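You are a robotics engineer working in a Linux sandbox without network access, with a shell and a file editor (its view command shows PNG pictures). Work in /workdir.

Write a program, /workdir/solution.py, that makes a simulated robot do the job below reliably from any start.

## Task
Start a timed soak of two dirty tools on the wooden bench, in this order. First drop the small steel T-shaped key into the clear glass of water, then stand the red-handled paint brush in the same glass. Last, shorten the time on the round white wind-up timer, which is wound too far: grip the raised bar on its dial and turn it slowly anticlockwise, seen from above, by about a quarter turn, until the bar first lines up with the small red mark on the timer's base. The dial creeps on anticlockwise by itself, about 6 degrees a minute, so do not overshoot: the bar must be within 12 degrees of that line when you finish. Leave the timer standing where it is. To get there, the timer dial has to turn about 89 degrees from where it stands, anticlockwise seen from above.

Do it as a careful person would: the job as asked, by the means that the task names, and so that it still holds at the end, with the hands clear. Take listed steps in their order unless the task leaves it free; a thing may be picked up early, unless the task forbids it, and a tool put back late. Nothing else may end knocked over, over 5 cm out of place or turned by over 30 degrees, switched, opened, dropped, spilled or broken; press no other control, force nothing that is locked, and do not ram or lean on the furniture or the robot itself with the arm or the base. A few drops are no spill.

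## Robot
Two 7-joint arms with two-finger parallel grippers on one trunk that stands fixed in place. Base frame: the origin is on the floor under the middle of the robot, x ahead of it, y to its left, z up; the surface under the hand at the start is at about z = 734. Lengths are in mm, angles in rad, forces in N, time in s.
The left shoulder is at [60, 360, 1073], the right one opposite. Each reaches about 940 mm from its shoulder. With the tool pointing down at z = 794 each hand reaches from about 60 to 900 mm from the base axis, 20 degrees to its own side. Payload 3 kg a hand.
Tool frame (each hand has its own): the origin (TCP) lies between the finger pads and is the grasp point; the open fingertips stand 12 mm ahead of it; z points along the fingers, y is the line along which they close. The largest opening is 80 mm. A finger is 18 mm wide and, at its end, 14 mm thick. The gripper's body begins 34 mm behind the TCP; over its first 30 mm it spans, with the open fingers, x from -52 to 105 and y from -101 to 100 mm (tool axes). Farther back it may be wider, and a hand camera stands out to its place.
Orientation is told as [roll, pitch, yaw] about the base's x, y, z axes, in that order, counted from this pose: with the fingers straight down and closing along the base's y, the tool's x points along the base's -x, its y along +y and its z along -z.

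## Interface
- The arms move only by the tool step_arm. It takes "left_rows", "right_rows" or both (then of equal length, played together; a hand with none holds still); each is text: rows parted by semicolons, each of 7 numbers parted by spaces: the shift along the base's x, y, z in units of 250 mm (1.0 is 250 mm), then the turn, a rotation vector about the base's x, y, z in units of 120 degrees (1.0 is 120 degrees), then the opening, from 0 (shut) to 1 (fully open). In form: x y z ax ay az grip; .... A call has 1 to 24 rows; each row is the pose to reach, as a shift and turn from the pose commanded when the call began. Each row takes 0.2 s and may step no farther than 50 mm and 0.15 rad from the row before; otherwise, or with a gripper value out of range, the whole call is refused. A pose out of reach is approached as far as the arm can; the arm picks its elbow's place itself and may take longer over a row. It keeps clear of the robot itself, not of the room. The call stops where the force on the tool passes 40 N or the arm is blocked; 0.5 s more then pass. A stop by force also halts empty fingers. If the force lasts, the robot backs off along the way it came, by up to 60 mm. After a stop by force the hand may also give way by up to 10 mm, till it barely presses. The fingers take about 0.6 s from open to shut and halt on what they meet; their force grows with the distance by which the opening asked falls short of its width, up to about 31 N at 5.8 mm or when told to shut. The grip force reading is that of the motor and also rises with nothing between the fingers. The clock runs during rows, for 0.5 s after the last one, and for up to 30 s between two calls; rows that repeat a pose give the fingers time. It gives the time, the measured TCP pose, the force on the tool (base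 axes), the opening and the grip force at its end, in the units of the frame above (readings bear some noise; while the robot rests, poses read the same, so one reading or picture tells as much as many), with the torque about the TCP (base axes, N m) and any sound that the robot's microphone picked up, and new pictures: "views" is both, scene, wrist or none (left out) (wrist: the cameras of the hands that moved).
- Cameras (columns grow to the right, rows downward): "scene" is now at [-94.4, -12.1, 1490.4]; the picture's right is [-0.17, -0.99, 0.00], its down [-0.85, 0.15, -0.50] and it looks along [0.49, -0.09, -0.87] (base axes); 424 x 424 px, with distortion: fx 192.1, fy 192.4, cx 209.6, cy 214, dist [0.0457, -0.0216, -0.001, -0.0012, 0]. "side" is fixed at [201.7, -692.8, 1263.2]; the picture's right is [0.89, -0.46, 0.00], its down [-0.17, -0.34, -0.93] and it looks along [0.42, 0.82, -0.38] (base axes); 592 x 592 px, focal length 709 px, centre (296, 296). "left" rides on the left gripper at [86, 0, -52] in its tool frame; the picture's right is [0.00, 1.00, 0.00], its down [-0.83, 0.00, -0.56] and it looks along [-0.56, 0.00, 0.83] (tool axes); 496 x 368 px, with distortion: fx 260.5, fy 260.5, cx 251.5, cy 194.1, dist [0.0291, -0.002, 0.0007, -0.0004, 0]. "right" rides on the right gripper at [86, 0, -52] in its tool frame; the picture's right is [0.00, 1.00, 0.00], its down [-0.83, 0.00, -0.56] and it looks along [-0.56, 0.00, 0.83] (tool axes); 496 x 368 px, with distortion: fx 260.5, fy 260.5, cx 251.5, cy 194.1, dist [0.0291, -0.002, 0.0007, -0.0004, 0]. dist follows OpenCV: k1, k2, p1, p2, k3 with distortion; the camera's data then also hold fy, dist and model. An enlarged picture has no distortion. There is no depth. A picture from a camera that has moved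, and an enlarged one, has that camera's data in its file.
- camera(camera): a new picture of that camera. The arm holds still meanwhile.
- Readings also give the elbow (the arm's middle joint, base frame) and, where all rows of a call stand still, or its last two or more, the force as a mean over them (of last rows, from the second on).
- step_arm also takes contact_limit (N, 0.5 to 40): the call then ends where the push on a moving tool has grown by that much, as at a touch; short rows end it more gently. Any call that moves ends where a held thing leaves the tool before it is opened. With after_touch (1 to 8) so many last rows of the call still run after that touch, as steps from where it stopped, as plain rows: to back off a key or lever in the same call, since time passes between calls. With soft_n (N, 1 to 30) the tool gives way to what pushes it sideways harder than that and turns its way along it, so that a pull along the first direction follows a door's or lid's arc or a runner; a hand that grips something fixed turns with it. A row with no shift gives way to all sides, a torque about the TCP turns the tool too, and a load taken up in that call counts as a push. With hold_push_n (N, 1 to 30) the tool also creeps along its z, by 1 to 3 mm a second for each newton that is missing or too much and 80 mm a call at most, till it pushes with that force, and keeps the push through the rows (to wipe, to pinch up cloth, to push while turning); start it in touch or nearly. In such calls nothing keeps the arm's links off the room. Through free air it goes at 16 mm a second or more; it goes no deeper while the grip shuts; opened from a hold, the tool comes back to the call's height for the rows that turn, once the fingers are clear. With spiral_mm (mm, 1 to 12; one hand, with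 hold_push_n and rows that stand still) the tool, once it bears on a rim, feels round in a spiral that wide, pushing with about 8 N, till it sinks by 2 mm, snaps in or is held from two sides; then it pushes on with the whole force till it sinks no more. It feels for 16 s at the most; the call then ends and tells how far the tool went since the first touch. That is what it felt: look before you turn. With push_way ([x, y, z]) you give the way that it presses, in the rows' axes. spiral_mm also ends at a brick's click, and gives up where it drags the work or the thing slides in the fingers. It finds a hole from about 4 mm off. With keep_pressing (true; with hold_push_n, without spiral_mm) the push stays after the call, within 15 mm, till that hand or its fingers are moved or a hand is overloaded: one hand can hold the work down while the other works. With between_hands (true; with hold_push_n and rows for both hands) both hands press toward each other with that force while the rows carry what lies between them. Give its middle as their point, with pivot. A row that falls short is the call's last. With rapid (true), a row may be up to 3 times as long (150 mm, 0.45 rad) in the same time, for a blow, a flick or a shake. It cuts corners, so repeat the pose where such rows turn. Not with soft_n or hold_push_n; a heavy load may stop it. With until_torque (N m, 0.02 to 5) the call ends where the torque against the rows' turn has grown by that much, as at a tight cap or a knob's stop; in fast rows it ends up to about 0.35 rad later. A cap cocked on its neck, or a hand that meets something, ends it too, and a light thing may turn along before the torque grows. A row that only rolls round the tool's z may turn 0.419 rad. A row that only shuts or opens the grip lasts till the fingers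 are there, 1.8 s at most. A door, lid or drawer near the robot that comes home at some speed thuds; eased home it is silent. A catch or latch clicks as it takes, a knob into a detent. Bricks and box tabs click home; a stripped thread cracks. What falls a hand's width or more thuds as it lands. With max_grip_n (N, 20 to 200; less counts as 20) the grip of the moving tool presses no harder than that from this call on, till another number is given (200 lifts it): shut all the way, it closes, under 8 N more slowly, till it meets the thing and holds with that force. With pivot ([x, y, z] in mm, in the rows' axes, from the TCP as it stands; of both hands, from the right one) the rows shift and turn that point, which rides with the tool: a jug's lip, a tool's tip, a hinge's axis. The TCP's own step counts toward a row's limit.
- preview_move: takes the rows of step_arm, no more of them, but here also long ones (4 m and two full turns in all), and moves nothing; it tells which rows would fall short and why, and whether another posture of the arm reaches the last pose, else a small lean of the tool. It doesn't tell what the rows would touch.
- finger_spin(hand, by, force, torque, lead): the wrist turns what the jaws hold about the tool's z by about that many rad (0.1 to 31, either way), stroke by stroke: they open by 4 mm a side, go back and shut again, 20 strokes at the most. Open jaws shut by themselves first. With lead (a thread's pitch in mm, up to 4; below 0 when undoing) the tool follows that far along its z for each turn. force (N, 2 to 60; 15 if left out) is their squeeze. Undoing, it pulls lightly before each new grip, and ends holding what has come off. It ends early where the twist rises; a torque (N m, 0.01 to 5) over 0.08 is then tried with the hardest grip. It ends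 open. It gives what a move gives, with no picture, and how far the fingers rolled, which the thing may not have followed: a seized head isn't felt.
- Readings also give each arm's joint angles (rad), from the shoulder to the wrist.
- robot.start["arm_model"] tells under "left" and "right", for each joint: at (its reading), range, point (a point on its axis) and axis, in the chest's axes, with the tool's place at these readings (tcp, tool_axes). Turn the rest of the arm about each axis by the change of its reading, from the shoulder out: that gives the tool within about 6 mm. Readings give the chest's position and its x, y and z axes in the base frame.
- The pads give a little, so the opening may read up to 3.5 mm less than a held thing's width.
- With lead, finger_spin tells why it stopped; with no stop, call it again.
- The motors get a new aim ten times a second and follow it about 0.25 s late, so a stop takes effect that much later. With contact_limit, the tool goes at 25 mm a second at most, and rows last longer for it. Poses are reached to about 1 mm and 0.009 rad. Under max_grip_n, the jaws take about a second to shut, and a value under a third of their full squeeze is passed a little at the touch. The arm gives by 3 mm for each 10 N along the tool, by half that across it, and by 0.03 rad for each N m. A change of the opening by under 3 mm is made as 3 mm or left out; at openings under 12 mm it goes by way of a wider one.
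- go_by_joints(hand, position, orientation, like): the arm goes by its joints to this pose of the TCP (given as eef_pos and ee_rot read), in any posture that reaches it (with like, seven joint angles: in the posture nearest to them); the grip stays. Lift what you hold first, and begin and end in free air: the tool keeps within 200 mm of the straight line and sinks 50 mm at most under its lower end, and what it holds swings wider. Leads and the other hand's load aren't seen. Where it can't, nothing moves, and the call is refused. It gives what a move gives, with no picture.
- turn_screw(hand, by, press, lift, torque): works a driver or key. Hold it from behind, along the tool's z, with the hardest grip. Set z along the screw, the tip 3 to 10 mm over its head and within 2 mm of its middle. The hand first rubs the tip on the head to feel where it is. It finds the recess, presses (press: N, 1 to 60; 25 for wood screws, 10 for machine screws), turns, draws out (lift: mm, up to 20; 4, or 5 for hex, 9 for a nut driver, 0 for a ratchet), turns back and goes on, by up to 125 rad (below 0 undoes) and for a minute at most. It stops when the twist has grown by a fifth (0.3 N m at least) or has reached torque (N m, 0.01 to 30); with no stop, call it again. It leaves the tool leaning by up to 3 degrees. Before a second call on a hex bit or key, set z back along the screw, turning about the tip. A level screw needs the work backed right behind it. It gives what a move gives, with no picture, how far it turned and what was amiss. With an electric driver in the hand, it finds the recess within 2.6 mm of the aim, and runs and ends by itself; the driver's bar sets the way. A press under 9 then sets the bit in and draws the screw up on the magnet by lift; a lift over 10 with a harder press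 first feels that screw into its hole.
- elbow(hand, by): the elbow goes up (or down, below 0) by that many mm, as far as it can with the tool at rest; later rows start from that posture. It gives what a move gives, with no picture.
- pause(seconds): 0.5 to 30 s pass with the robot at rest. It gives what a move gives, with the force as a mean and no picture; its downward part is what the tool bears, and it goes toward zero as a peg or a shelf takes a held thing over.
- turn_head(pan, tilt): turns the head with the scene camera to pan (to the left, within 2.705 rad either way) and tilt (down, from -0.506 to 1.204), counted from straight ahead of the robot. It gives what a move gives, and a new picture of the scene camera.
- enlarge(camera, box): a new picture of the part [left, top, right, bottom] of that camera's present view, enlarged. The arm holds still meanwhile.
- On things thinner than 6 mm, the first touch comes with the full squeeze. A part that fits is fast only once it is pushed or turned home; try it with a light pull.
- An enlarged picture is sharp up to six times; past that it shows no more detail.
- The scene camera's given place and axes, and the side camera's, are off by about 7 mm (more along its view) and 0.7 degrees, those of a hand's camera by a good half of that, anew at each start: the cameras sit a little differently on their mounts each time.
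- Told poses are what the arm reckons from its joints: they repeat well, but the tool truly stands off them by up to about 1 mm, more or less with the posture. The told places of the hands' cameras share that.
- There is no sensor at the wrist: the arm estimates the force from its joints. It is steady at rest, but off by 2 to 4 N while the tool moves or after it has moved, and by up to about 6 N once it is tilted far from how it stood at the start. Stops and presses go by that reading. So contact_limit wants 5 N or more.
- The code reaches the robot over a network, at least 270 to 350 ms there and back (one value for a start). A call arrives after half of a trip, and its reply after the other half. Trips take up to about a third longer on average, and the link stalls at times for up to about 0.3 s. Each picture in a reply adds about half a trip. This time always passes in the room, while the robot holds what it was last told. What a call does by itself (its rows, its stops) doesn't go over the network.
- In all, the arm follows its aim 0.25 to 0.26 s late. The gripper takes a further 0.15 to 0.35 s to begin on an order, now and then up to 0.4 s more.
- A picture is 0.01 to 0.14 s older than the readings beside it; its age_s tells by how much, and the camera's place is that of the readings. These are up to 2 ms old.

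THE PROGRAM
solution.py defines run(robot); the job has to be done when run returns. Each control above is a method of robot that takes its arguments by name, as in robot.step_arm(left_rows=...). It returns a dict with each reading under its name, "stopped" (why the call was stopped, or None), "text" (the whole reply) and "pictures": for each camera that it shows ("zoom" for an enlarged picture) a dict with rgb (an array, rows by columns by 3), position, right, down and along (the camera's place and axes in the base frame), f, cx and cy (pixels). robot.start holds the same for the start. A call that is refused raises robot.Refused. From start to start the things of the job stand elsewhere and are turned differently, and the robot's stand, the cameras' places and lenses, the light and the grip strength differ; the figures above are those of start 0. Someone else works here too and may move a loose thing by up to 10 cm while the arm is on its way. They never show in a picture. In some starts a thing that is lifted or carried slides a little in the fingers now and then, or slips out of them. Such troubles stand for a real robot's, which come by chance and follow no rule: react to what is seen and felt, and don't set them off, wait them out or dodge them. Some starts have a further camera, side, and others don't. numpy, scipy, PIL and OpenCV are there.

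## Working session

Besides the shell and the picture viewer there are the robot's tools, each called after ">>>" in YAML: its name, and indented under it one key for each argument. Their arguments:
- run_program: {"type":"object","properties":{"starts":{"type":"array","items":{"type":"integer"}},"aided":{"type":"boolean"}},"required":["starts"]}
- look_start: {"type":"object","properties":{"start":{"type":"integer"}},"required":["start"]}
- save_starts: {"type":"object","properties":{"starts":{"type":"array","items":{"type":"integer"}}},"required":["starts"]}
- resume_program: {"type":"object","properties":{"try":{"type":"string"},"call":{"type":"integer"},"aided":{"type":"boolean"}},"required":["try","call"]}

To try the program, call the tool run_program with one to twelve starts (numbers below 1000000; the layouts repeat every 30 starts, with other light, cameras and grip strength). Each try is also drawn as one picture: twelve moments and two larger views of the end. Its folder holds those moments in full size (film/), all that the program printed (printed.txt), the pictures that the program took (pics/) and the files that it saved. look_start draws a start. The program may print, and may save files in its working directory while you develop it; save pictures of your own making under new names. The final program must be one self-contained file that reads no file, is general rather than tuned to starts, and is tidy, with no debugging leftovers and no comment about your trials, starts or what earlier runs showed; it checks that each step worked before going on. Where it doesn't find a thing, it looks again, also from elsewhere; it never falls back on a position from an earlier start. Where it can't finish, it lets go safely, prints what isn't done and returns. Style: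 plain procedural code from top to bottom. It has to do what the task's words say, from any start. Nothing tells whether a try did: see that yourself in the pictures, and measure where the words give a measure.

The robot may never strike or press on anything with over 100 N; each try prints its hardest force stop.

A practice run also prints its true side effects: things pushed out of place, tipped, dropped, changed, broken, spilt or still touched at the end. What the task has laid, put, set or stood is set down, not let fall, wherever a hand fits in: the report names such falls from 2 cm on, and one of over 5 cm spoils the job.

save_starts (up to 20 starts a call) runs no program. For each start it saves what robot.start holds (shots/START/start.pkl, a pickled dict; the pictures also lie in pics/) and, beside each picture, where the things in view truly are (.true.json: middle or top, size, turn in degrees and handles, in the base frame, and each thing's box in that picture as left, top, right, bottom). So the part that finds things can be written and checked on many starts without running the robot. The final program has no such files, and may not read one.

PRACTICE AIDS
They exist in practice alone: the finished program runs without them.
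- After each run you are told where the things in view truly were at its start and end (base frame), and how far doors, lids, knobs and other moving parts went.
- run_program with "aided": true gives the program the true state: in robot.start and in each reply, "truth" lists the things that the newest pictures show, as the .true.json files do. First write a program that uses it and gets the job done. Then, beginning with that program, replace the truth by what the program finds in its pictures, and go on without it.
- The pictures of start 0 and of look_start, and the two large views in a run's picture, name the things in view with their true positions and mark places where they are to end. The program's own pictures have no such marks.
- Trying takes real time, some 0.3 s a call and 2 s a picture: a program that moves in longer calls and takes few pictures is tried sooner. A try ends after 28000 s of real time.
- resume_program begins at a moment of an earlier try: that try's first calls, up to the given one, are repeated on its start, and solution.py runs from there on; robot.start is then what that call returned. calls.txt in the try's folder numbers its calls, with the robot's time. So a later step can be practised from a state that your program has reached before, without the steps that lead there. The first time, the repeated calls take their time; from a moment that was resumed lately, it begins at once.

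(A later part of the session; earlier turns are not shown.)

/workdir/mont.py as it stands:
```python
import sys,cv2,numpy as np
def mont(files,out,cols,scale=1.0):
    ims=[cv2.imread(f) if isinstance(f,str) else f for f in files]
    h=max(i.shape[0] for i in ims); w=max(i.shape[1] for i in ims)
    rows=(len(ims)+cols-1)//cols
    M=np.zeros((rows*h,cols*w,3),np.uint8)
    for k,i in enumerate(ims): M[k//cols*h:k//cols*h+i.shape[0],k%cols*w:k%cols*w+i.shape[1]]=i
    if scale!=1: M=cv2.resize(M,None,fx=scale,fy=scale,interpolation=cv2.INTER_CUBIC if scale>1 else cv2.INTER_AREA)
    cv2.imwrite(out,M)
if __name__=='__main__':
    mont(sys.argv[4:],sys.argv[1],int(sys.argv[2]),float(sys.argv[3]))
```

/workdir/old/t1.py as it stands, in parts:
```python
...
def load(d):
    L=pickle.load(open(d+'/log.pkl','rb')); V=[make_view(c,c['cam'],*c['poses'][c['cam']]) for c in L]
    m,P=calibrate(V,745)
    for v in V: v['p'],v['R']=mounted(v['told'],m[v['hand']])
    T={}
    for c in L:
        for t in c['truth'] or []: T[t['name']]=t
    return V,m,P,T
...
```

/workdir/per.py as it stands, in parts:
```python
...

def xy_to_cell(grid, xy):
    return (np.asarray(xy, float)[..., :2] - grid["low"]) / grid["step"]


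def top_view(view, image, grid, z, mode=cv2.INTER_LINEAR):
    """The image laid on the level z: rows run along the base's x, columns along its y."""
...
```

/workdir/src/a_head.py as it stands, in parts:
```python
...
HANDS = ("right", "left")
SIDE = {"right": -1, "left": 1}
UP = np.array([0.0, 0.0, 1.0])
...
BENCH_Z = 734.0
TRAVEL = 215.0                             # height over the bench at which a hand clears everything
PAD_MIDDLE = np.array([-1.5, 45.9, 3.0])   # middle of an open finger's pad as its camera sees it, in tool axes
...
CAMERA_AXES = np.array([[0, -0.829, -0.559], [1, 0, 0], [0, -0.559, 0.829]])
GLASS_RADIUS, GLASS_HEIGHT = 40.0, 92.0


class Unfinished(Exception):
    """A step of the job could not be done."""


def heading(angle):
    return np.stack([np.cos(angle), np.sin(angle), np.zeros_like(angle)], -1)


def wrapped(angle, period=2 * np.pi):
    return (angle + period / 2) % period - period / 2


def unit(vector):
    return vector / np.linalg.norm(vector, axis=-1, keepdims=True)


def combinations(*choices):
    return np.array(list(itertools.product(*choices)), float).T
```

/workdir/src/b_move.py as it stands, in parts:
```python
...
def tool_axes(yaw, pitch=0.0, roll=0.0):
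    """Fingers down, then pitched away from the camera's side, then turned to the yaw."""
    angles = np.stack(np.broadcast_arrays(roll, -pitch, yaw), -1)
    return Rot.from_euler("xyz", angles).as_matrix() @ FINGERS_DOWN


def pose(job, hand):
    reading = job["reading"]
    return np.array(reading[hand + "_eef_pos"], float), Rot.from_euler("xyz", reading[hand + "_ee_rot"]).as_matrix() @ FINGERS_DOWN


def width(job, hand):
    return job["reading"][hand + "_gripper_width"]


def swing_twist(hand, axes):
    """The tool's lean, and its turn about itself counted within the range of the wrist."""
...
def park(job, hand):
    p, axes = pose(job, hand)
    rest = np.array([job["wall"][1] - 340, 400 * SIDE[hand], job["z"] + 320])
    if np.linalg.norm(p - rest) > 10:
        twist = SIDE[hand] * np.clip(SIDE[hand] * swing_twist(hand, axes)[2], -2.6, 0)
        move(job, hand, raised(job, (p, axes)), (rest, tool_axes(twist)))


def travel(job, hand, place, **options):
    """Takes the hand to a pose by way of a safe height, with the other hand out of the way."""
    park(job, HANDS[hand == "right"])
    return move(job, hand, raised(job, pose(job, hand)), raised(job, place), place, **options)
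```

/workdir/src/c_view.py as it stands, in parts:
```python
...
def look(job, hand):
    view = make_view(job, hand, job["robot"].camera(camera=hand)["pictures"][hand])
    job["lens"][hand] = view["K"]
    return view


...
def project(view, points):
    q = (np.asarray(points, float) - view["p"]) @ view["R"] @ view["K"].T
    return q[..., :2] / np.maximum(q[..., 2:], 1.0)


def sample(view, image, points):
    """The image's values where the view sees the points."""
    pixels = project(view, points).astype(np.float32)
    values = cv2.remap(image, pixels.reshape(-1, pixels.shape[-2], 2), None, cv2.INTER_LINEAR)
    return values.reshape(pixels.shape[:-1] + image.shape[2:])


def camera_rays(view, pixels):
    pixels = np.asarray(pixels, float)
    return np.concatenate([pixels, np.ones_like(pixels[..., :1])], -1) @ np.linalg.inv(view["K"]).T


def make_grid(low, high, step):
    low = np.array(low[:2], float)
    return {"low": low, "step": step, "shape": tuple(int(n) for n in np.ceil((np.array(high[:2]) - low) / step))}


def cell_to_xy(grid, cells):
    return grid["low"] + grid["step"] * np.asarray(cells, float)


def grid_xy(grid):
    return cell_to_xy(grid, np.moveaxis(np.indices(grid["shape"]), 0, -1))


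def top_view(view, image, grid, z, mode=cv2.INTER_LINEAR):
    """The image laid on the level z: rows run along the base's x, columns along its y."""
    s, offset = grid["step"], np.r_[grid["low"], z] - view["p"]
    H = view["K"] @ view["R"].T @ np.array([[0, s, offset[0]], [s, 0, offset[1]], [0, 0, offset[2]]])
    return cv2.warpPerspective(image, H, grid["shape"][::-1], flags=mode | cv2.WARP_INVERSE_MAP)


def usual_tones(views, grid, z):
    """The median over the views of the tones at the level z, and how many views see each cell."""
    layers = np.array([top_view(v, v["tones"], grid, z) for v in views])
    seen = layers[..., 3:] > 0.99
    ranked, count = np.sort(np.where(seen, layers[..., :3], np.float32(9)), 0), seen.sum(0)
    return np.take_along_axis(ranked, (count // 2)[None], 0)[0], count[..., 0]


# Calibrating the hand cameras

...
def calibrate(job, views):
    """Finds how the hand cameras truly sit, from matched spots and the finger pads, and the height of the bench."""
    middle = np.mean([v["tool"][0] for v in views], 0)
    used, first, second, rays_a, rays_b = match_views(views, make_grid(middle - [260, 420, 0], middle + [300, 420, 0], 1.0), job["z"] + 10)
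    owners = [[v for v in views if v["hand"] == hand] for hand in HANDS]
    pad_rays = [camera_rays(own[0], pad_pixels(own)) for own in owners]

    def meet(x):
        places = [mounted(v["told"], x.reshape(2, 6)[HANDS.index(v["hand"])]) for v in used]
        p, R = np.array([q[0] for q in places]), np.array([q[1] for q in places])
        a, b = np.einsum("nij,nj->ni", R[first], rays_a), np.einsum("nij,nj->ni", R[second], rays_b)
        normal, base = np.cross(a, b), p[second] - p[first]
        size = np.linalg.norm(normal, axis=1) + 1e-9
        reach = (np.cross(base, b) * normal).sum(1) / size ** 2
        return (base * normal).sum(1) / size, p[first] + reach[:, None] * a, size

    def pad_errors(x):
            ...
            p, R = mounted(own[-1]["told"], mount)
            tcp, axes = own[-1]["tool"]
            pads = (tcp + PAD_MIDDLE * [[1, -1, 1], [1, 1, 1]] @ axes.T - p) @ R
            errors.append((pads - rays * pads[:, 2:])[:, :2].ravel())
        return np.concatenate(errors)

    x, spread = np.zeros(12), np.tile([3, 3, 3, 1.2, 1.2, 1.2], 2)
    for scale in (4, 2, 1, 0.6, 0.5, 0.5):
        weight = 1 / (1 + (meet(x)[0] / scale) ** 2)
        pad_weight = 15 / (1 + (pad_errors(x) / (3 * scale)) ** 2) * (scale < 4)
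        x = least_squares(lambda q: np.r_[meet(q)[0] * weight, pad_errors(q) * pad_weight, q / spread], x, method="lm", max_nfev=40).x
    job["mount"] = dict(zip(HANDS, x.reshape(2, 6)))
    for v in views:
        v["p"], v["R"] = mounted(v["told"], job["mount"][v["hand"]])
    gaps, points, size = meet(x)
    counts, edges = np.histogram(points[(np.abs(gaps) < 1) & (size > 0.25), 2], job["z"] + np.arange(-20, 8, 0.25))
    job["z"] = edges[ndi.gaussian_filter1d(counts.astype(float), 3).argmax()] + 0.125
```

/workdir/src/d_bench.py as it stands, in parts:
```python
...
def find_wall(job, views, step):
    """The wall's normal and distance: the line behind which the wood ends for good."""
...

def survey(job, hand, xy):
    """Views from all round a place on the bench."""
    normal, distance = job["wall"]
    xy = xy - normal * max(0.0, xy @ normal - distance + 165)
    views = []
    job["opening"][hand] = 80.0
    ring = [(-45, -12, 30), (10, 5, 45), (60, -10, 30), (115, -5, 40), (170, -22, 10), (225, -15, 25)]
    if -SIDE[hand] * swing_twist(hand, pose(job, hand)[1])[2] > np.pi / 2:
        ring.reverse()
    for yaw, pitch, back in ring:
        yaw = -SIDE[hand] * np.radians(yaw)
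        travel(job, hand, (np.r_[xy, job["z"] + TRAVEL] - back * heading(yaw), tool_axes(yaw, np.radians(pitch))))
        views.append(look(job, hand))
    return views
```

View /workdir/view/a.png

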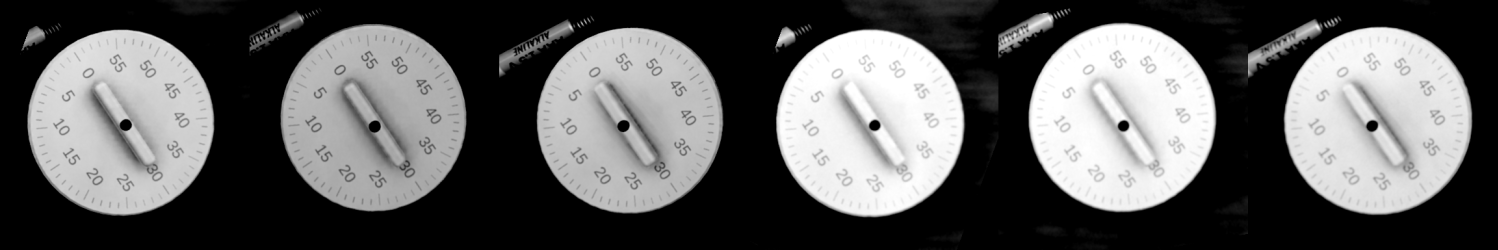

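```bash
cd /workdir; python3 - <<'EOF'
s=open('src/c_view.py').read()
a=s.index('def sample('); b=s.index('def camera_rays')
s=s[:a]+'''def sample(image, cells):
    """The image's values at fractional [row, column] places."""
    return ndi.map_coordinates(image, np.moveaxis(cells, -1, 0), order=1, mode="nearest")


'''+s[b:]
s=s.replace('''def grid_xy(grid):''','''def xy_to_cell(grid, xy):
    return (np.asarray(xy, float)[..., :2] - grid["low"]) / grid["step"]


def grid_xy(grid):''')
a=s.index('def usual_tones('); b=s.index('# Calibrating')
s=s[:a]+'''def median_layer(layers):
    """The median of top views whose last channel tells where they see anything, and how many see each cell."""
    seen = np.array(layers)[..., -1:] > 0.99
    ranked, count = np.sort(np.where(seen, np.array(layers)[..., :-1], np.float32(9)), 0), seen.sum(0)
    middle = np.take_along_axis(ranked, np.array([np.maximum(count - 1, 0) // 2, count // 2]), 0).mean(0)
    return middle * (count > 0), count[..., 0]


def usual_tones(views, grid, z):
    return median_layer([top_view(v, v["tones"], grid, z) for v in views])


def agreement(layers):
    """How alike the fine patterns of the top views are, which is high where a surface lies at their level."""
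    patterns, count = [], 0
    for layer in layers:
        seen = cv2.erode((layer[..., 3] > 0.99).astype(np.float32), np.ones((5, 5)))
        fine = layer[..., 0] - cv2.blur(np.ascontiguousarray(layer[..., 0]), (5, 5))
        patterns.append(seen * fine / np.sqrt(cv2.blur(fine * fine, (5, 5)) + 0.012 ** 2))
        count = count + seen
    return cv2.blur((sum(patterns) ** 2 - sum(p * p for p in patterns)) / np.maximum(count * (count - 1), 12), (3, 3))


'''+s[b:]
a=s.index('    gaps, points, size = meet(x)')
s=s[:a]+'\n\n'
s=s.replace(', from matched spots and the finger pads, and the height of the bench.',', from matched spots and the finger pads.')
s=s.replace('''        normal, base = np.cross(a, b), p[second] - p[first]
        size = np.linalg.norm(normal, axis=1) + 1e-9
        reach = (np.cross(base, b) * normal).sum(1) / size ** 2
        return (base * normal).sum(1) / size, p[first] + reach[:, None] * a, size
''','''        return ((p[second] - p[first]) * unit(np.cross(a, b) + 1e-9)).sum(1)
''').replace('def meet(x)','def ray_gaps(x)').replace('meet(x)[0]','ray_gaps(x)').replace('meet(q)[0]','ray_gaps(q)')
open('src/c_view.py','w').write(s)
s=open('src/a_head.py').read()
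s=s.replace("GLASS_RADIUS, GLASS_HEIGHT = 40.0, 92.0\n","""GLASS_RADIUS, GLASS_HEIGHT = 40.0, 92.0
DIAL_RADIUS, DIAL_TOP, BAR_TOP, MARK_TOP = 36.0, 32.5, 38.0, 24.5
BRUSH_LENGTH, HANDLE_LENGTH, HANDLE_HALF_THICK = 196.0, 128.0, 4.5
HANDLE_HALF_WIDTH = np.array([[0, 5, 10, 15, 20, 30, 40, 50, 70, 90, 100, 110, 115, 120, 128],   # from the handle's tip
                              [1, 4, 6.3, 8, 9, 10, 10.3, 10, 8.5, 7, 7.5, 10, 14.5, 18.5, 19]])
""")
open('src/a_head.py','w').write(s)
EOF
cat > src/e_find.py <<'EOF'
# Finding the things

def ring_scores(image, grid, inner, outer):
    """The image's mean over a ring round each cell, in each of eight sectors."""
    half = int(outer / grid["step"]) + 1
    x, y = np.mgrid[-half:half + 1, -half:half + 1] * grid["step"]
    ring = np.clip(np.minimum(np.hypot(x, y) - inner, outer - np.hypot(x, y)) / grid["step"] + 0.5, 0, 1)
    sector = np.round(np.arctan2(y, x) / (np.pi / 4)) % 8
    kernels = [ring * (sector == k) for k in range(8)]
    return np.array([cv2.filter2D(image, -1, kernel / kernel.sum(), borderType=cv2.BORDER_CONSTANT) for kernel in kernels])


def peak(scores, grid):
    cell = np.array(np.unravel_index(scores.argmax(), scores.shape))
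    near = cell + combinations([-1, 0, 1], [-1, 0, 1]).T
    weights = sample(scores, near) - sample(scores, near).min() + 1e-9
    return cell_to_xy(grid, weights @ near / weights.sum()), scores.max()


def find_glass(job, views, grid):
    """The middle of the glass, by the thin ring of its rim."""
    layers = []
    for v in views:
        layer = top_view(v, v["tones"], grid, job["z"] + GLASS_HEIGHT - 1)
        grey = np.ascontiguousarray(layer[..., 0])
        line = cv2.morphologyEx(grey, cv2.MORPH_BLACKHAT, np.ones((7, 7))) + 0.5 * cv2.morphologyEx(grey, cv2.MORPH_TOPHAT, np.ones((7, 7)))
        layers.append(np.dstack([np.minimum(line / 0.35, 1), cv2.erode(np.ascontiguousarray(layer[..., 3]), np.ones((7, 7)))]))
    lines = median_layer(layers)[0][..., 0]
    r = GLASS_RADIUS - 1.5
    scores = ring_scores(lines, grid, r - 1, r + 1) - ring_scores(lines, grid, r + 3, r + 6)
    xy, score = peak(np.sort(scores, 0)[1:6].mean(0), grid)
    job["log"] = score
    return xy if score > 0.2 else None


def find_timer(job, views, grid):
    """The middle of the timer, by its white dial."""
    tones, count = usual_tones(views, grid, job["z"] + DIAL_TOP)
    white = (tones[..., 0] - 2 * np.abs(tones[..., 2])) * (count > 0)
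    face = np.minimum(ring_scores(white, grid, DIAL_RADIUS - 4, DIAL_RADIUS - 1), ring_scores(white, grid, 5, DIAL_RADIUS - 4).min(0))
    scores = face - ring_scores(white, grid, DIAL_RADIUS + 1, DIAL_RADIUS + 4)
    xy, score = peak(np.sort(scores, 0)[1:5].mean(0) * (ndi.minimum_filter(count, int(70 / grid["step"])) > 0), grid)
    job["log"] = score
    return xy if score > 0.5 else None


def key_pattern():
    """Points on and round the key, whose head lies toward +x, and their brightness and greyness."""
    u, v = np.mgrid[-38:38.1:1.0, -20:20.1:1.0]
    shaft, shank, head = [np.clip(np.minimum(np.minimum(u - a, b - u), half - np.abs(v)) + 0.5, 0, 1)
                          for a, b, half in ((-30.5, -6.5, 1.7), (-6.5, 24, 2.6), (24, 30.5, 13))]
    near = (ndi.distance_transform_edt(shaft + shank + head < 0.5) < 6) & ((u + v) % 2 == 0)
    patterns = [ndi.gaussian_filter(image, 0.9)[near] for image in (shank - 0.2 * shaft - head, -0.7 * shaft - shank - 0.7 * head)]
    return (u + 1j * v)[near], [unit(pattern - pattern.mean()) for pattern in patterns]


def key_likeness(tones, grid, places, pattern, every=1):
    """How well the key fits at each of the places (x, y, angle)."""
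    points, (bright, grey) = pattern
    xy = places[:, :1] + 1j * places[:, 1:2] + np.exp(1j * places[:, 2:]) * points[::every]
    cells = xy_to_cell(grid, np.stack([xy.real, xy.imag], -1))
    total = 0
    for channel, expected, share, noise in ((0, bright, 0.4, 0.03), (2, grey, 0.6, 0.008)):
        values = sample(tones[..., channel], cells)
        values -= values.mean(1, keepdims=True)
        total += share * values @ unit(expected[::every]) / np.sqrt((values ** 2 + noise ** 2).sum(1))
    return total


def find_key(job, views, grid, height=4.0):
    """The middle of the key and the direction of its head."""
    tones, count = usual_tones(views, grid, job["z"] + height)
    strip = cv2.morphologyEx(np.minimum(tones[..., 2], 0.3), cv2.MORPH_BLACKHAT, np.ones((11, 11)))
    strip *= ndi.minimum_filter(count, 11) >= min(len(views), 3)
    cells = np.argwhere((strip == ndi.maximum_filter(strip, 3)) & (strip > 0.02))
    cells = cells[np.argsort(-strip[tuple(cells.T)])[:250]]
    if len(cells) == 0:
        return None
    which, angle, along = combinations(range(len(cells)), np.radians(np.arange(0, 360, 10)), [-14, -6, 2])
    places = np.c_[cell_to_xy(grid, cells[which.astype(int)]) + along[:, None] * heading(angle)[:, :2], angle]
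    pattern = key_pattern()
    places = places[np.argsort(-key_likeness(tones, grid, places, pattern, 5))[:12]]
    for size in (2, 2, 1, 1, 0.5, 0.25):
        tried = places[:, None] + size * combinations([-1, 0, 1], [-1, 0, 1], [-0.04, 0, 0.04]).T
        scores = key_likeness(tones, grid, tried.reshape(-1, 3), pattern).reshape(len(places), -1)
        places = tried[np.arange(len(places)), scores.argmax(1)]
    x, y, angle = places[scores.max(1).argmax()]
    job["log"] = scores.max()
    return (np.array([x, y, job["z"] + height]), heading(angle)) if scores.max() > 0.5 else None


def redness(view):
    return ((view["tones"][..., 2] > 0.6) & (view["tones"][..., 1] > 0.5)).astype(np.uint8)


def outline_errors(views, outlines, tip, axis, across):
    """How far (mm) the handle's outline, as each view would see it, lies from the outline of the red there."""
    along = np.r_[np.arange(4, HANDLE_LENGTH - 3, 5), 0, 0, 0, [HANDLE_LENGTH] * 3]
    half = np.interp(along, *HANDLE_HALF_WIDTH) * ((along > 0) & (along < HANDLE_LENGTH))
    middles, errors = tip + along[:, None] * axis, []
    for view, outline in zip(views, outlines):
        side = unit(np.cross(axis, middles[12] - view["p"]))
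        reach = np.hypot(half * (side @ across), np.minimum(half, HANDLE_HALF_THICK) * (side @ np.cross(axis, across)))
        points = np.vstack([middles + reach[:, None] * side, middles - reach[:, None] * side])
        cells = project(view, points)[:, ::-1]
        seen = (sample(view["mask"], cells) > 254) & (cells > 1).all(1) & (cells < np.array(outline.shape) - 2).all(1)
        errors.append(np.where(seen, sample(outline, cells) * ((points - view["p"]) @ view["R"][:, 2]) / view["K"][0, 0], np.nan))
    return np.concatenate(errors)


def fit_brush(views, guesses):
    """The brush (tip of the handle, direction of the bristles, direction of its width) that fits the red best."""
    outlines = [(ndi.distance_transform_edt(1 - red) - 0.5) * (1 - red) - (ndi.distance_transform_edt(red) - 0.5) * red for red in map(redness, views)]
    best = (0.45, None)
    for tip, axis, across in guesses:
        def brush(x):
            turn = Rot.from_rotvec(x[3:] / 60).as_matrix()
            return tip + x[:3] + 60 * (axis - turn @ axis), turn @ axis, turn @ across

        x = np.zeros(6)
        for scale in (8, 3, 1):
            x = least_squares(lambda q: np.r_[np.nan_to_num(outline_errors(views, outlines, *brush(q)), nan=1), 0.02 * q, 0.3 * q[3:] @ axis],
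                              x, loss="cauchy", f_scale=scale, max_nfev=12).x
        errors = outline_errors(views, outlines, *brush(x))
        fitting = (np.abs(np.nan_to_num(errors, nan=9)) < 1.5).sum() / max(np.isfinite(errors).sum(), 45)
        if fitting > best[0]:
            best = (fitting, brush(x))
    LOG[:] = [best[0]]
    return best[1]


def find_brush(job, views, grid):
    """The brush, wherever most views see something long and red."""
    grid = make_grid(grid["low"], cell_to_xy(grid, grid["shape"]), 4.0)
    levels = job["z"] + np.arange(2, 190, 4.0)
    images = [np.dstack([redness(v), v["mask"] > 0]).astype(np.float32) for v in views]
    votes = np.stack([sum(top_view(v, image, grid, z) for v, image in zip(views, images)) for z in levels], 2)
    labels, count = ndi.label(votes[..., 0] > np.maximum(2.5, 0.65 * votes[..., 1]), np.ones((3, 3, 3)))
    guesses = []
    for label in 1 + np.argsort(-np.bincount(labels.ravel(), minlength=2)[1:])[:min(count, 3)]:
        cells = np.argwhere(labels == label)
        points = np.c_[cell_to_xy(grid, cells[:, :2]), levels[cells[:, 2]]]
        axis = np.linalg.svd(points - points.mean(0), full_matrices=False)[2][0]
        if np.ptp(points @ axis) > 55:
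            across = unit(np.cross(UP, axis) + 1e-6)
            guesses += [(points.mean(0) - 66 * way * axis, way * axis, way * across) for way in (1, -1)]
    return fit_brush(views, guesses)


def read_dial(job, view, xy):
    """From a close view of the timer: its axis, the bar's direction, and the red mark's direction if it shows."""
    xy = find_timer(job, [view], make_grid(xy - 62, xy + 62, 1.0))
    if xy is None:
        return None
    grid = make_grid(xy - 48, xy + 48, 0.25)
    grey = top_view(view, np.ascontiguousarray(view["tones"][..., 0]), grid, job["z"] + BAR_TOP)
    radius = np.linalg.norm(grid_xy(grid) - xy, axis=2)
    dot = (radius < 6) & (grey < np.median(grey[radius < 20]) - 0.7)
    if dot.sum() < 40:
        return None
    centre = cell_to_xy(grid, ndi.center_of_mass(dot))
    angles = np.radians(np.arange(0, 180, 0.5))
    along, across = np.r_[-15:-3.9:0.5, 4:15.1:0.5], np.arange(-7, 7.1, 0.5)
    points = (centre[0] + 1j * centre[1]) + np.exp(1j * angles)[:, None, None] * (along[:, None] + 1j * across)
    section = sample(grey, xy_to_cell(grid, np.stack([points.real, points.imag], -1))).mean(1)
    bar = angles[(np.diff(section, axis=1) ** 2).sum(1).argmax()]
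    offsets = grid_xy(grid) - centre
    red = (top_view(view, redness(view).astype(np.float32), grid, job["z"] + MARK_TOP) > 0.5) & (np.linalg.norm(offsets, axis=2) < 46)
    labels, _ = ndi.label(red)
    sizes = np.bincount(labels.ravel(), minlength=2)[1:] * grid["step"] ** 2
    sizes[sizes > 70] = 0
    x, y = offsets[labels == 1 + sizes.argmax()].mean(0) if sizes.max() > 5 else (0, 0)
    return centre, bar, np.arctan2(y, x) if 35 < np.hypot(x, y) < 43 else None


LOG=[]
EOF
cat > u5.py <<'EOF'
from lib import *
np.set_printoptions(precision=1,suppress=True,linewidth=200)
def e(a,b): return None if a is None else (np.array(a)[:2]-b['centre'][:2])
for s in (34,39,42,44,48,50,53,57):
    job,V,T=pickle.load(open(f'view/d{s}.pkl','rb')); c=np.array(T['timer dial']['centre']); job['z']=734.5
    g=make_grid(c+[-200,-200,0],c+[125,450,0],1.0); K=T['small steel t key']; G=T['glass tumbler']; B=T['medium red paint brush']
    for nm,W in (('all',V[:12]),('R',V[6:12]),('one',V[15:16])):
        t=time.time(); o=[s,nm]
        o+=['G',e(find_glass(job,W,g),G),round(float(job['log']),2)]
        o+=['T',e(find_timer(job,W,g),T['timer dial']),round(float(job['log']),2)]
        k=find_key(job,W,g); o+=['K',round(float(job['log']),2)]+([e(k[0],K),round(wrapped(np.degrees(np.arctan2(k[1][1],k[1][0]))-K['yaw'],360),1)] if k else [None])
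        if nm!='one':
            b=find_brush(job,W,g); o+=['B',round(LOG[0],2)]+([b[0]+97.5*b[1]-B['centre'],np.degrees([np.arctan2(b[1][1],b[1][0]),b[1][2],b[2][2]])] if b else [None])
        print(*o,round(time.time()-t,1))
    o=[]
    for v in V[12:15]:
        r=read_dial(job,v,c[:2]+3); now=v['truth']['timer dial']['now']
        o+=[r[0]-c[:2],round(np.degrees(r[1])-(297-now),1),r[2] and round(np.degrees(r[2]),1)] if r else [None]
    print('   ',*o)
EOF
python3 u5.py
```

```text
34 all G [ 0.2 -0. ] 0.84 T [-0.3  0.9] 0.84 K 0.81 [-0.   1.3] -0.2 B 0.7 [-0.4 -0.5  2.2] [31.1  0.9  4.6] 2.6
34 R G [-0.2 -0. ] 0.78 T [-0.8  0.7] 0.87 K 0.82 [-0.   1.2] -0.1 B 0.51 [1.  2.2 1.1] [34.4 -2.7  1.3] 1.3
34 one G None 0.14 T [-3.   0.7] 0.51 K 0.79 [-0.8  1.2] 0.2 0.7
    [0.1 0.5] 0.2 116.9 [0.4 0.5] -0.2 117.8 [0.3 0.5] -0.1 117.1
39 all G [ 0.1 -0.3] 0.82 T [-0.2  0.3] 0.76 K 0.83 [-0.8  0.1] 0.3 B 0.7 [ 0.3 -1.5  1.6] [31.1  1.   4.6] 2.6
39 R G [-0.1 -0.3] 0.76 T [-0.9 -0.2] 0.85 K 0.81 [-1.  -0.2] 0.3 B 0.47 [-0.9 -1.   1.7] [33.5 -0.5 -6.1] 1.3
39 one G None 0.11 T [-1.2  1.1] 0.66 K 0.75 [-1.8  0.3] -0.3 0.7
    [-0.1  0. ] 0.0 None [-0.   0.4] 0.0 117.7 [0.2 0.1] -0.4 117.0
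42 all G [-0.1 -0.7] 0.78 T [-0.9  1. ] 0.76 K 0.77 [-0.2  1. ] 0.0 B 0.75 [-0.3 -0.6  2.6] [31.3  1.   2.4] 2.1
42 R G [-0.3 -0.1] 0.67 T [-0.8  0.9] 0.86 K 0.8 [-0.5  1. ] 0.0 B 0.69 [-0.4  0.1  1.7] [31.5  0.9  5.8] 1.3
42 one G None 0.14 T None 0.43 K 0.78 [-1.3  1.2] -0.8 0.7
    [-0.1  0.5] 0.2 None [-0.   0.3] -0.2 117.8 [0.3 0.2] -0.1 117.0
44 all G [-0.   0.3] 0.79 T [-0.9  2.2] 0.81 K 0.83 [-0.   2.1] 0.0 B 0.75 [-1.1 -0.7  1.6] [31.3  1.1  2. ] 2.3
44 R G [0.1 0.2] 0.71 T [-0.7  1.8] 0.85 K 0.83 [0.2 2.1] 0.0 B 0.63 [-0.7 -0.2  0.9] [31.2  1.2  3.5] 1.3
44 one G None 0.19 T [-7.8  2.1] 0.55 K 0.81 [-1.1  1.9] 0.3 0.7
    [-0.   0.8] 0.0 116.8 [0.1 1.1] 0.1 117.9 [0.3 1.1] -0.3 117.0
48 all G [0.  0.3] 0.78 T [-0.9  2. ] 0.78 K 0.87 [-0.9  1.3] -0.1 B 0.69 [-0.6  0.2  2.4] [31.3  1.3  0.6] 2.1
48 R G [0.  0.3] 0.7 T [-0.1  1.3] 0.87 K 0.86 [-0.5  0.9] -0.2 B 0.65 [-0.5  1.3  1. ] [31.2  1.2  3.5] 1.2
48 one G None 0.08 T None 0.05 K 0.83 [-0.6  1.3] -0.1 0.8
    [0.4 1.2] 0.2 116.9 [0.3 1. ] -0.2 117.7 [0.8 0.6] -0.1 117.1
50 all G [ 0.2 -0.3] 0.69 T [-0.7  1. ] 0.78 K 0.86 [0.5 0.4] -0.1 B 0.72 [-0.8 -0.3  1.6] [31.3  0.8  5.6] 2.5
50 R G [ 0.2 -1.1] 0.6 T [-0.1 -0.1] 0.8 K 0.82 [ 0.8 -0.1] -0.1 B 0.45 None 1.5
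50 one G None 0.13 T None 0.44 K 0.6 [ 0.  -2.8] 0.4 0.7
    [ 0.5 -0.1] 0.0 None [ 0.4 -0.2] 0.0 117.8 [ 0.5 -0.1] 0.1 117.2
53 all G [-0.6  0.1] 0.76 T [-1.2  1.3] 0.86 K 0.76 [ 0.3 -0.6] -0.1 B 0.72 [-1.3  0.2  2. ] [31.1  1.3  2.4] 2.1
53 R G [-0.6  0. ] 0.74 T [-1.1  0.7] 0.92 K 0.76 [-0.2 -0.8] -0.1 B 0.68 [-1.   0.5  1.4] [31.1  1.1  6.2] 1.2
53 one G None 0.12 T [-3.9  0.3] 0.51 K 0.8 [ 0.1 -1.2] -0.5 0.7
    [-0.4  0.5] -0.2 116.7 [-0.1  0.4] -0.1 117.7 [-0.1  0.3] 0.0 117.0
57 all G [-0.2 -0.2] 0.68 T [-0.9  1.8] 0.82 K 0.83 [-0.9  1. ] 0.4 B 0.74 [-1.  -0.9  3.6] [31.2  1.5  0.3] 2.3
57 R G [-0.3 -0. ] 0.7 T [-0.9  1.1] 0.86 K 0.84 [-0.9  1.2] 0.1 B 0.77 [-0.3 -0.   2.3] [31.2  0.9 13.4] 1.2
57 one G None 0.08 T None 0.12 K 0.84 [-1.   1.3] -0.1 0.7
    [0.  0.6] 0.2 116.9 [0.2 0.6] -0.2 117.9 [0.5 0.5] -0.1 117.2
```

```bash
cd /workdir; python3 - <<'EOF'
s=open('src/e_find.py').read()
s=s.replace('''        errors.append(np.where(seen, sample(outline, cells) * ((points - view["p"]) @ view["R"][:, 2]) / view["K"][0, 0], np.nan))
''','''        gaps = sample(outline, cells) * ((points - view["p"]) @ view["R"][:, 2]) / view["K"][0, 0]
        hidden = np.clip((0.13 - sample(view["tones"][..., 2], cells)) / 0.08, 0, 1)
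        errors.append(np.where(seen, gaps + hidden * (np.minimum(gaps, 1.5 + 0.1 * gaps) - gaps), np.nan))
''').replace('''as each view would see it, lies from the outline of the red there."""''','''as each view would see it, lies from that of the red; hidden parts count little."""''')
s=s.replace("best = (0.45, None)","best = (0.35, None)")
open('src/e_find.py','w').write(s)
s=open('src/a_head.py').read()
s=s.replace("TRAVEL = 215.0 ","TRAVEL = 230.0 ")
open('src/a_head.py','w').write(s)
s=open('src/d_bench.py').read()
a=s.index('def survey')
s=s[:a]+'''def bench_grid(job, step):
    """A grid over the stretch of bench that the latest views cover."""
    middle = np.mean([v["tool"][0] for v in job["views"]], 0)
    return make_grid([middle[0] - 260, middle[1] - 330], [job["wall"][1] + 20, middle[1] + 330], step)


def measure_bench(job):
    """Refines the bench's height and the wall, and finds the front edge: the strongest line that runs along the wall."""
    views, grid = job["views"], bench_grid(job, 1.5)
    wood = np.mean([top_view(v, v["wood"], grid, job["z"]) for v in views], 0) > 0.6
    levels = job["z"] + np.arange(-15, 16, 1.5)
    sharpness = np.array([(agreement([top_view(v, v["tones"], grid, z) for v in views]) * wood).mean() for z in levels])
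    job["z"] = np.average(levels, weights=np.maximum(sharpness - 0.7 * sharpness.max(), 0) + 1e-12)
    find_wall(job, views, 2.0)
    tones, count = usual_tones(views, grid, job["z"])
    rise = np.clip(np.gradient(tones, axis=0) * [1, 2, 4], -0.1, 0.1)[count > 2]
    rows = (grid_xy(grid)[count > 2] @ job["wall"][0] / 1.5).astype(int)
    lines = sum(np.abs(np.bincount(rows, rise[:, k])) for k in range(3))
    job["front"] = 1.5 * (0.5 + ndi.uniform_filter1d(lines, 3)[:int((job["wall"][1] - 150) / 1.5)].argmax())


def survey(job, xy):
    """New views from all round a place on the bench, by both hands."""
    normal, distance = job["wall"]
    job["views"] = []
    for hand in HANDS[::-1]:
        centre = xy - normal * max(0.0, xy @ normal - distance + 165) + [0, 65 * SIDE[hand]]
        arm = centre - shoulder(hand)[:2]
        centre -= unit(arm) * max(0.0, np.linalg.norm(arm) - 740)
        ring = [(-45, -12, 30), (10, 5, 45), (60, -10, 30), (115, -5, 40), (170, -22, 10), (225, -15, 25)]
        if -SIDE[hand] * swing_twist(hand, pose(job, hand)[1])[2] > np.pi / 2:
            ring.reverse()
        job["opening"][hand] = 80.0
        for yaw, pitch, back in ring:
            yaw = -SIDE[hand] * np.radians(yaw)
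            travel(job, hand, (np.r_[centre, job["z"] + TRAVEL] - back * heading(yaw), tool_axes(yaw, np.radians(pitch))))
            job["views"].append(look(job, hand))


def level_cost(views, grid, z):
    """How badly the views agree that the level z is a surface, and how many see bare wood through it."""
    layers = np.array([top_view(v, v["tones"], grid, z) for v in views])
    seen = (layers[..., 3] > 0.99).astype(np.float32)
    count, tones = seen.sum(0), layers[..., :3] * seen[..., None]
    off = np.minimum(np.abs(tones - tones.sum(0) / np.maximum(count, 1)[..., None]) @ np.float32([0.6, 1, 1]), 0.5)
    return 1.5 * ((off * seen).sum(0) + 0.9) / (count + 2) - agreement(layers), sum(top_view(v, v["wood"], grid, z) for v in views)


def smoothest_levels(cost):
    """Semi-global matching: the level of each cell that is cheap and like its neighbours'."""
    total = np.zeros_like(cost)
    for axis in (1, 2):
        lines, sums = np.ascontiguousarray(np.moveaxis(cost, axis, 0)), np.moveaxis(total, axis, 0)
        for order in (range(len(lines)), reversed(range(len(lines)))):
            path = np.zeros_like(lines[0])
            for i in order:
                best = np.minimum(path, 1.0)
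                best[1:] = np.minimum(best[1:], path[:-1] + 0.08)
                best[:-1] = np.minimum(best[:-1], path[1:] + 0.08)
                path = lines[i] + best
                path -= path.min(0)
                sums[i] += path
    return total.argmin(0)


def map_obstacles(job, xy, target):
    """Maps the distance to the things that stand round a place, without the glass and what lies under the target's points."""
    grid = make_grid(xy - 190, xy + 190, 1.5)
    levels = np.arange(0, 104, 2.0)
    cost, wood = np.array([level_cost(job["views"], grid, job["z"] + z) for z in levels]).swapaxes(0, 1)
    cost[1:] += 0.4 * np.minimum(wood[1:], 3) + 0.1 * np.clip(np.cumsum(np.minimum(wood, 1), 0)[1:] - 8, 0, 10)
    heights = ndi.median_filter(levels[smoothest_levels(cost)], 3)
    cells = grid_xy(grid)
    depth = cells @ job["wall"][0]
    heights[(depth < job["front"] + 3) | (depth > job["wall"][1] - 12) | (np.linalg.norm(cells - job["glass"], axis=2) < GLASS_RADIUS + 4)] = 0
    tops = np.zeros(grid["shape"])
    np.maximum.at(tops, tuple(np.clip(np.round(xy_to_cell(grid, target)), 0, len(tops) - 1).astype(int).T), target[:, 2] - job["z"] + 9)
    heights[heights < ndi.grey_dilation(tops, 5)] = 0
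    heights = ndi.grey_opening(np.where(heights > 4, ndi.grey_closing(heights, 13), 0), 3)
    solid = (heights[..., None] >= np.arange(0, 135, 1.5)) & (heights[..., None] > 0)
    job["obstacles"] = (grid, ((ndi.distance_transform_edt(~solid) - ndi.distance_transform_edt(solid)) * 1.5 - 0.75).astype(np.float32))
    job["H"] = heights


'''
open('src/d_bench.py','w').write(s)
s=open('src/b_move.py').read()
s=s.replace('''def width(job''','''def shoulder(hand):
    return np.array([60.0, 360.0 * SIDE[hand], 1073.0])


def width(job''').replace("400 * SIDE[hand]","450 * SIDE[hand]")
open('src/b_move.py','w').write(s)
EOF
cat > u6.py <<'EOF'
from lib import *
def col(H): return cv2.applyColorMap(np.clip(H*2.4+10,0,255).astype(np.uint8),cv2.COLORMAP_TURBO)
D=[]
for s in (34,39,42,44,48,50,53,57):
    job,V,T=pickle.load(open(f'view/d{s}.pkl','rb')); c=np.array(T['timer dial']['centre']); job['z']=734.; job['views']=V[:12]
    t=time.time(); measure_bench(job); g=bench_grid(job,1.); B=T['medium red paint brush']
    o=[s,round(job['z'],1),round(job['front']-job['wall'][0]@c[:2],1),round(time.time()-t,1)]
    for W in (V[6:12],V[:6],V[:12]):
        b=find_brush(job,W,g); o+=['B',round(LOG[0],2)]+([b[0]+97.5*b[1]-B['centre'],np.degrees([np.arctan2(b[1][1],b[1][0]),b[1][2],b[2][2]])] if b else [None])
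    job['glass']=find_glass(job,V[:12],g)
    o+=[np.round([(find_glass(job,[v],g),job['log'])[1] for v in V[:12]],2)*100]
    d,w=np.meshgrid(np.arange(0,197.),np.linspace(-1,1,40)); P=b[0]+d.reshape(-1,1)*b[1]+(w*np.interp(d,*HANDLE_HALF_WIDTH)).reshape(-1,1)*b[2]
    t=time.time(); map_obstacles(job,b[0][:2]+[60,0],P); D.append(col(job['H'])); print(*o,round(time.time()-t,1))
mont(D,'view/a.png',4,1.55)
EOF
python3 u6.py
```

```text
34 735.1 -178.0 0.8 B 0.53 [1.  2.2 0.6] [34.4 -2.9  3.2] B 0.82 [ 0.2 -0.1  1.4] [31.2 -0.   7.2] B 0.7 [ 0.1 -0.   1.6] [31.3  0.3  4.9] [64. 66. 70. 25. 59. 35. 55. 53. 33. 42. 13. 54.] 2.7
39 735.3 -177.0 0.6 B 0.68 [  -8.9 -451.     9.1] [61.9 43.8 15.5] B 0.81 [ 0.9 -1.1  1. ] [31.2  0.2  7.7] B 0.71 [ 0.8 -1.1  0.9] [31.2  0.5  8.7] [74. 59. 67. 18. 17. 12. 50. 49. 44. 24. 13. 33.] 2.8
42 735.6 -177.2 0.6 B 0.7 [-0.1  0.2  1.5] [31.4  0.7  7.4] B 0.83 [ 0.1 -0.7  2.2] [31.1  0.7  0.3] B 0.75 [ 0.  -0.5  2.3] [31.2  0.7  3.9] [51. 50. 23. 54. 19. 58. 64. 48. 59. 24. 55. 31.] 2.8
44 734.3 -179.7 0.6 B 0.64 [-0.4  0.4  0.1] [31.2  1.3  3.2] B 0.85 [-1.  -0.6  1.8] [31.3  0.9  0.1] B 0.75 [-0.8 -0.6  1.2] [31.3  0.7  2.9] [75. 56. 21. 54. 20. 63. 64. 49. 61. 26. 51. 30.] 2.8
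48 734.8 -176.8 0.6 B 0.66 [-0.1  1.2  0.7] [31.   1.1  6.4] B 0.77 [0.5 0.6 3.2] [31.1  1.7 -0.8] B 0.69 [-0.1  0.7  1.9] [31.3  0.9 -2.2] [55. 53. 24. 50. 15. 55. 76. 53. 57. 27. 54. 35.] 2.9
50 734.5 -176.5 0.6 B 0.57 [-0.2  0.   0.8] [31.   0.9  9.4] B 0.84 [-0.5 -0.   0.7] [31.4 -0.1  7.5] B 0.74 [-0.4 -0.2  0.9] [31.3  0.3  8.2] [81. 40. 32. 36. 26. 60. 81. 46. 36. 20. 29. 40.] 2.8
53 734.3 -177.8 0.6 B 0.71 [-0.9  0.6  1.1] [31.   0.9  8.1] B 0.74 [-0.7  0.6  1.6] [31.2  0.2 -0.5] B 0.71 [-0.9  0.6  2.2] [31.3  1.1 -3.9] [64. 54. 30. 45. 18. 54. 74. 53. 58. 24. 63. 30.] 2.8
57 735.7 -177.8 0.6 B 0.76 [-0.1 -0.3  3.2] [31.   1.6  6. ] B 0.81 [-0.5 -0.6  2.2] [31.3  0.3 -6.6] B 0.74 [-0.3 -0.4  2.8] [31.2  0.5  3.3] [11. 13. 12. 37. 18. 21. 52. 63. 61. 61. 25. 63.] 2.9
```

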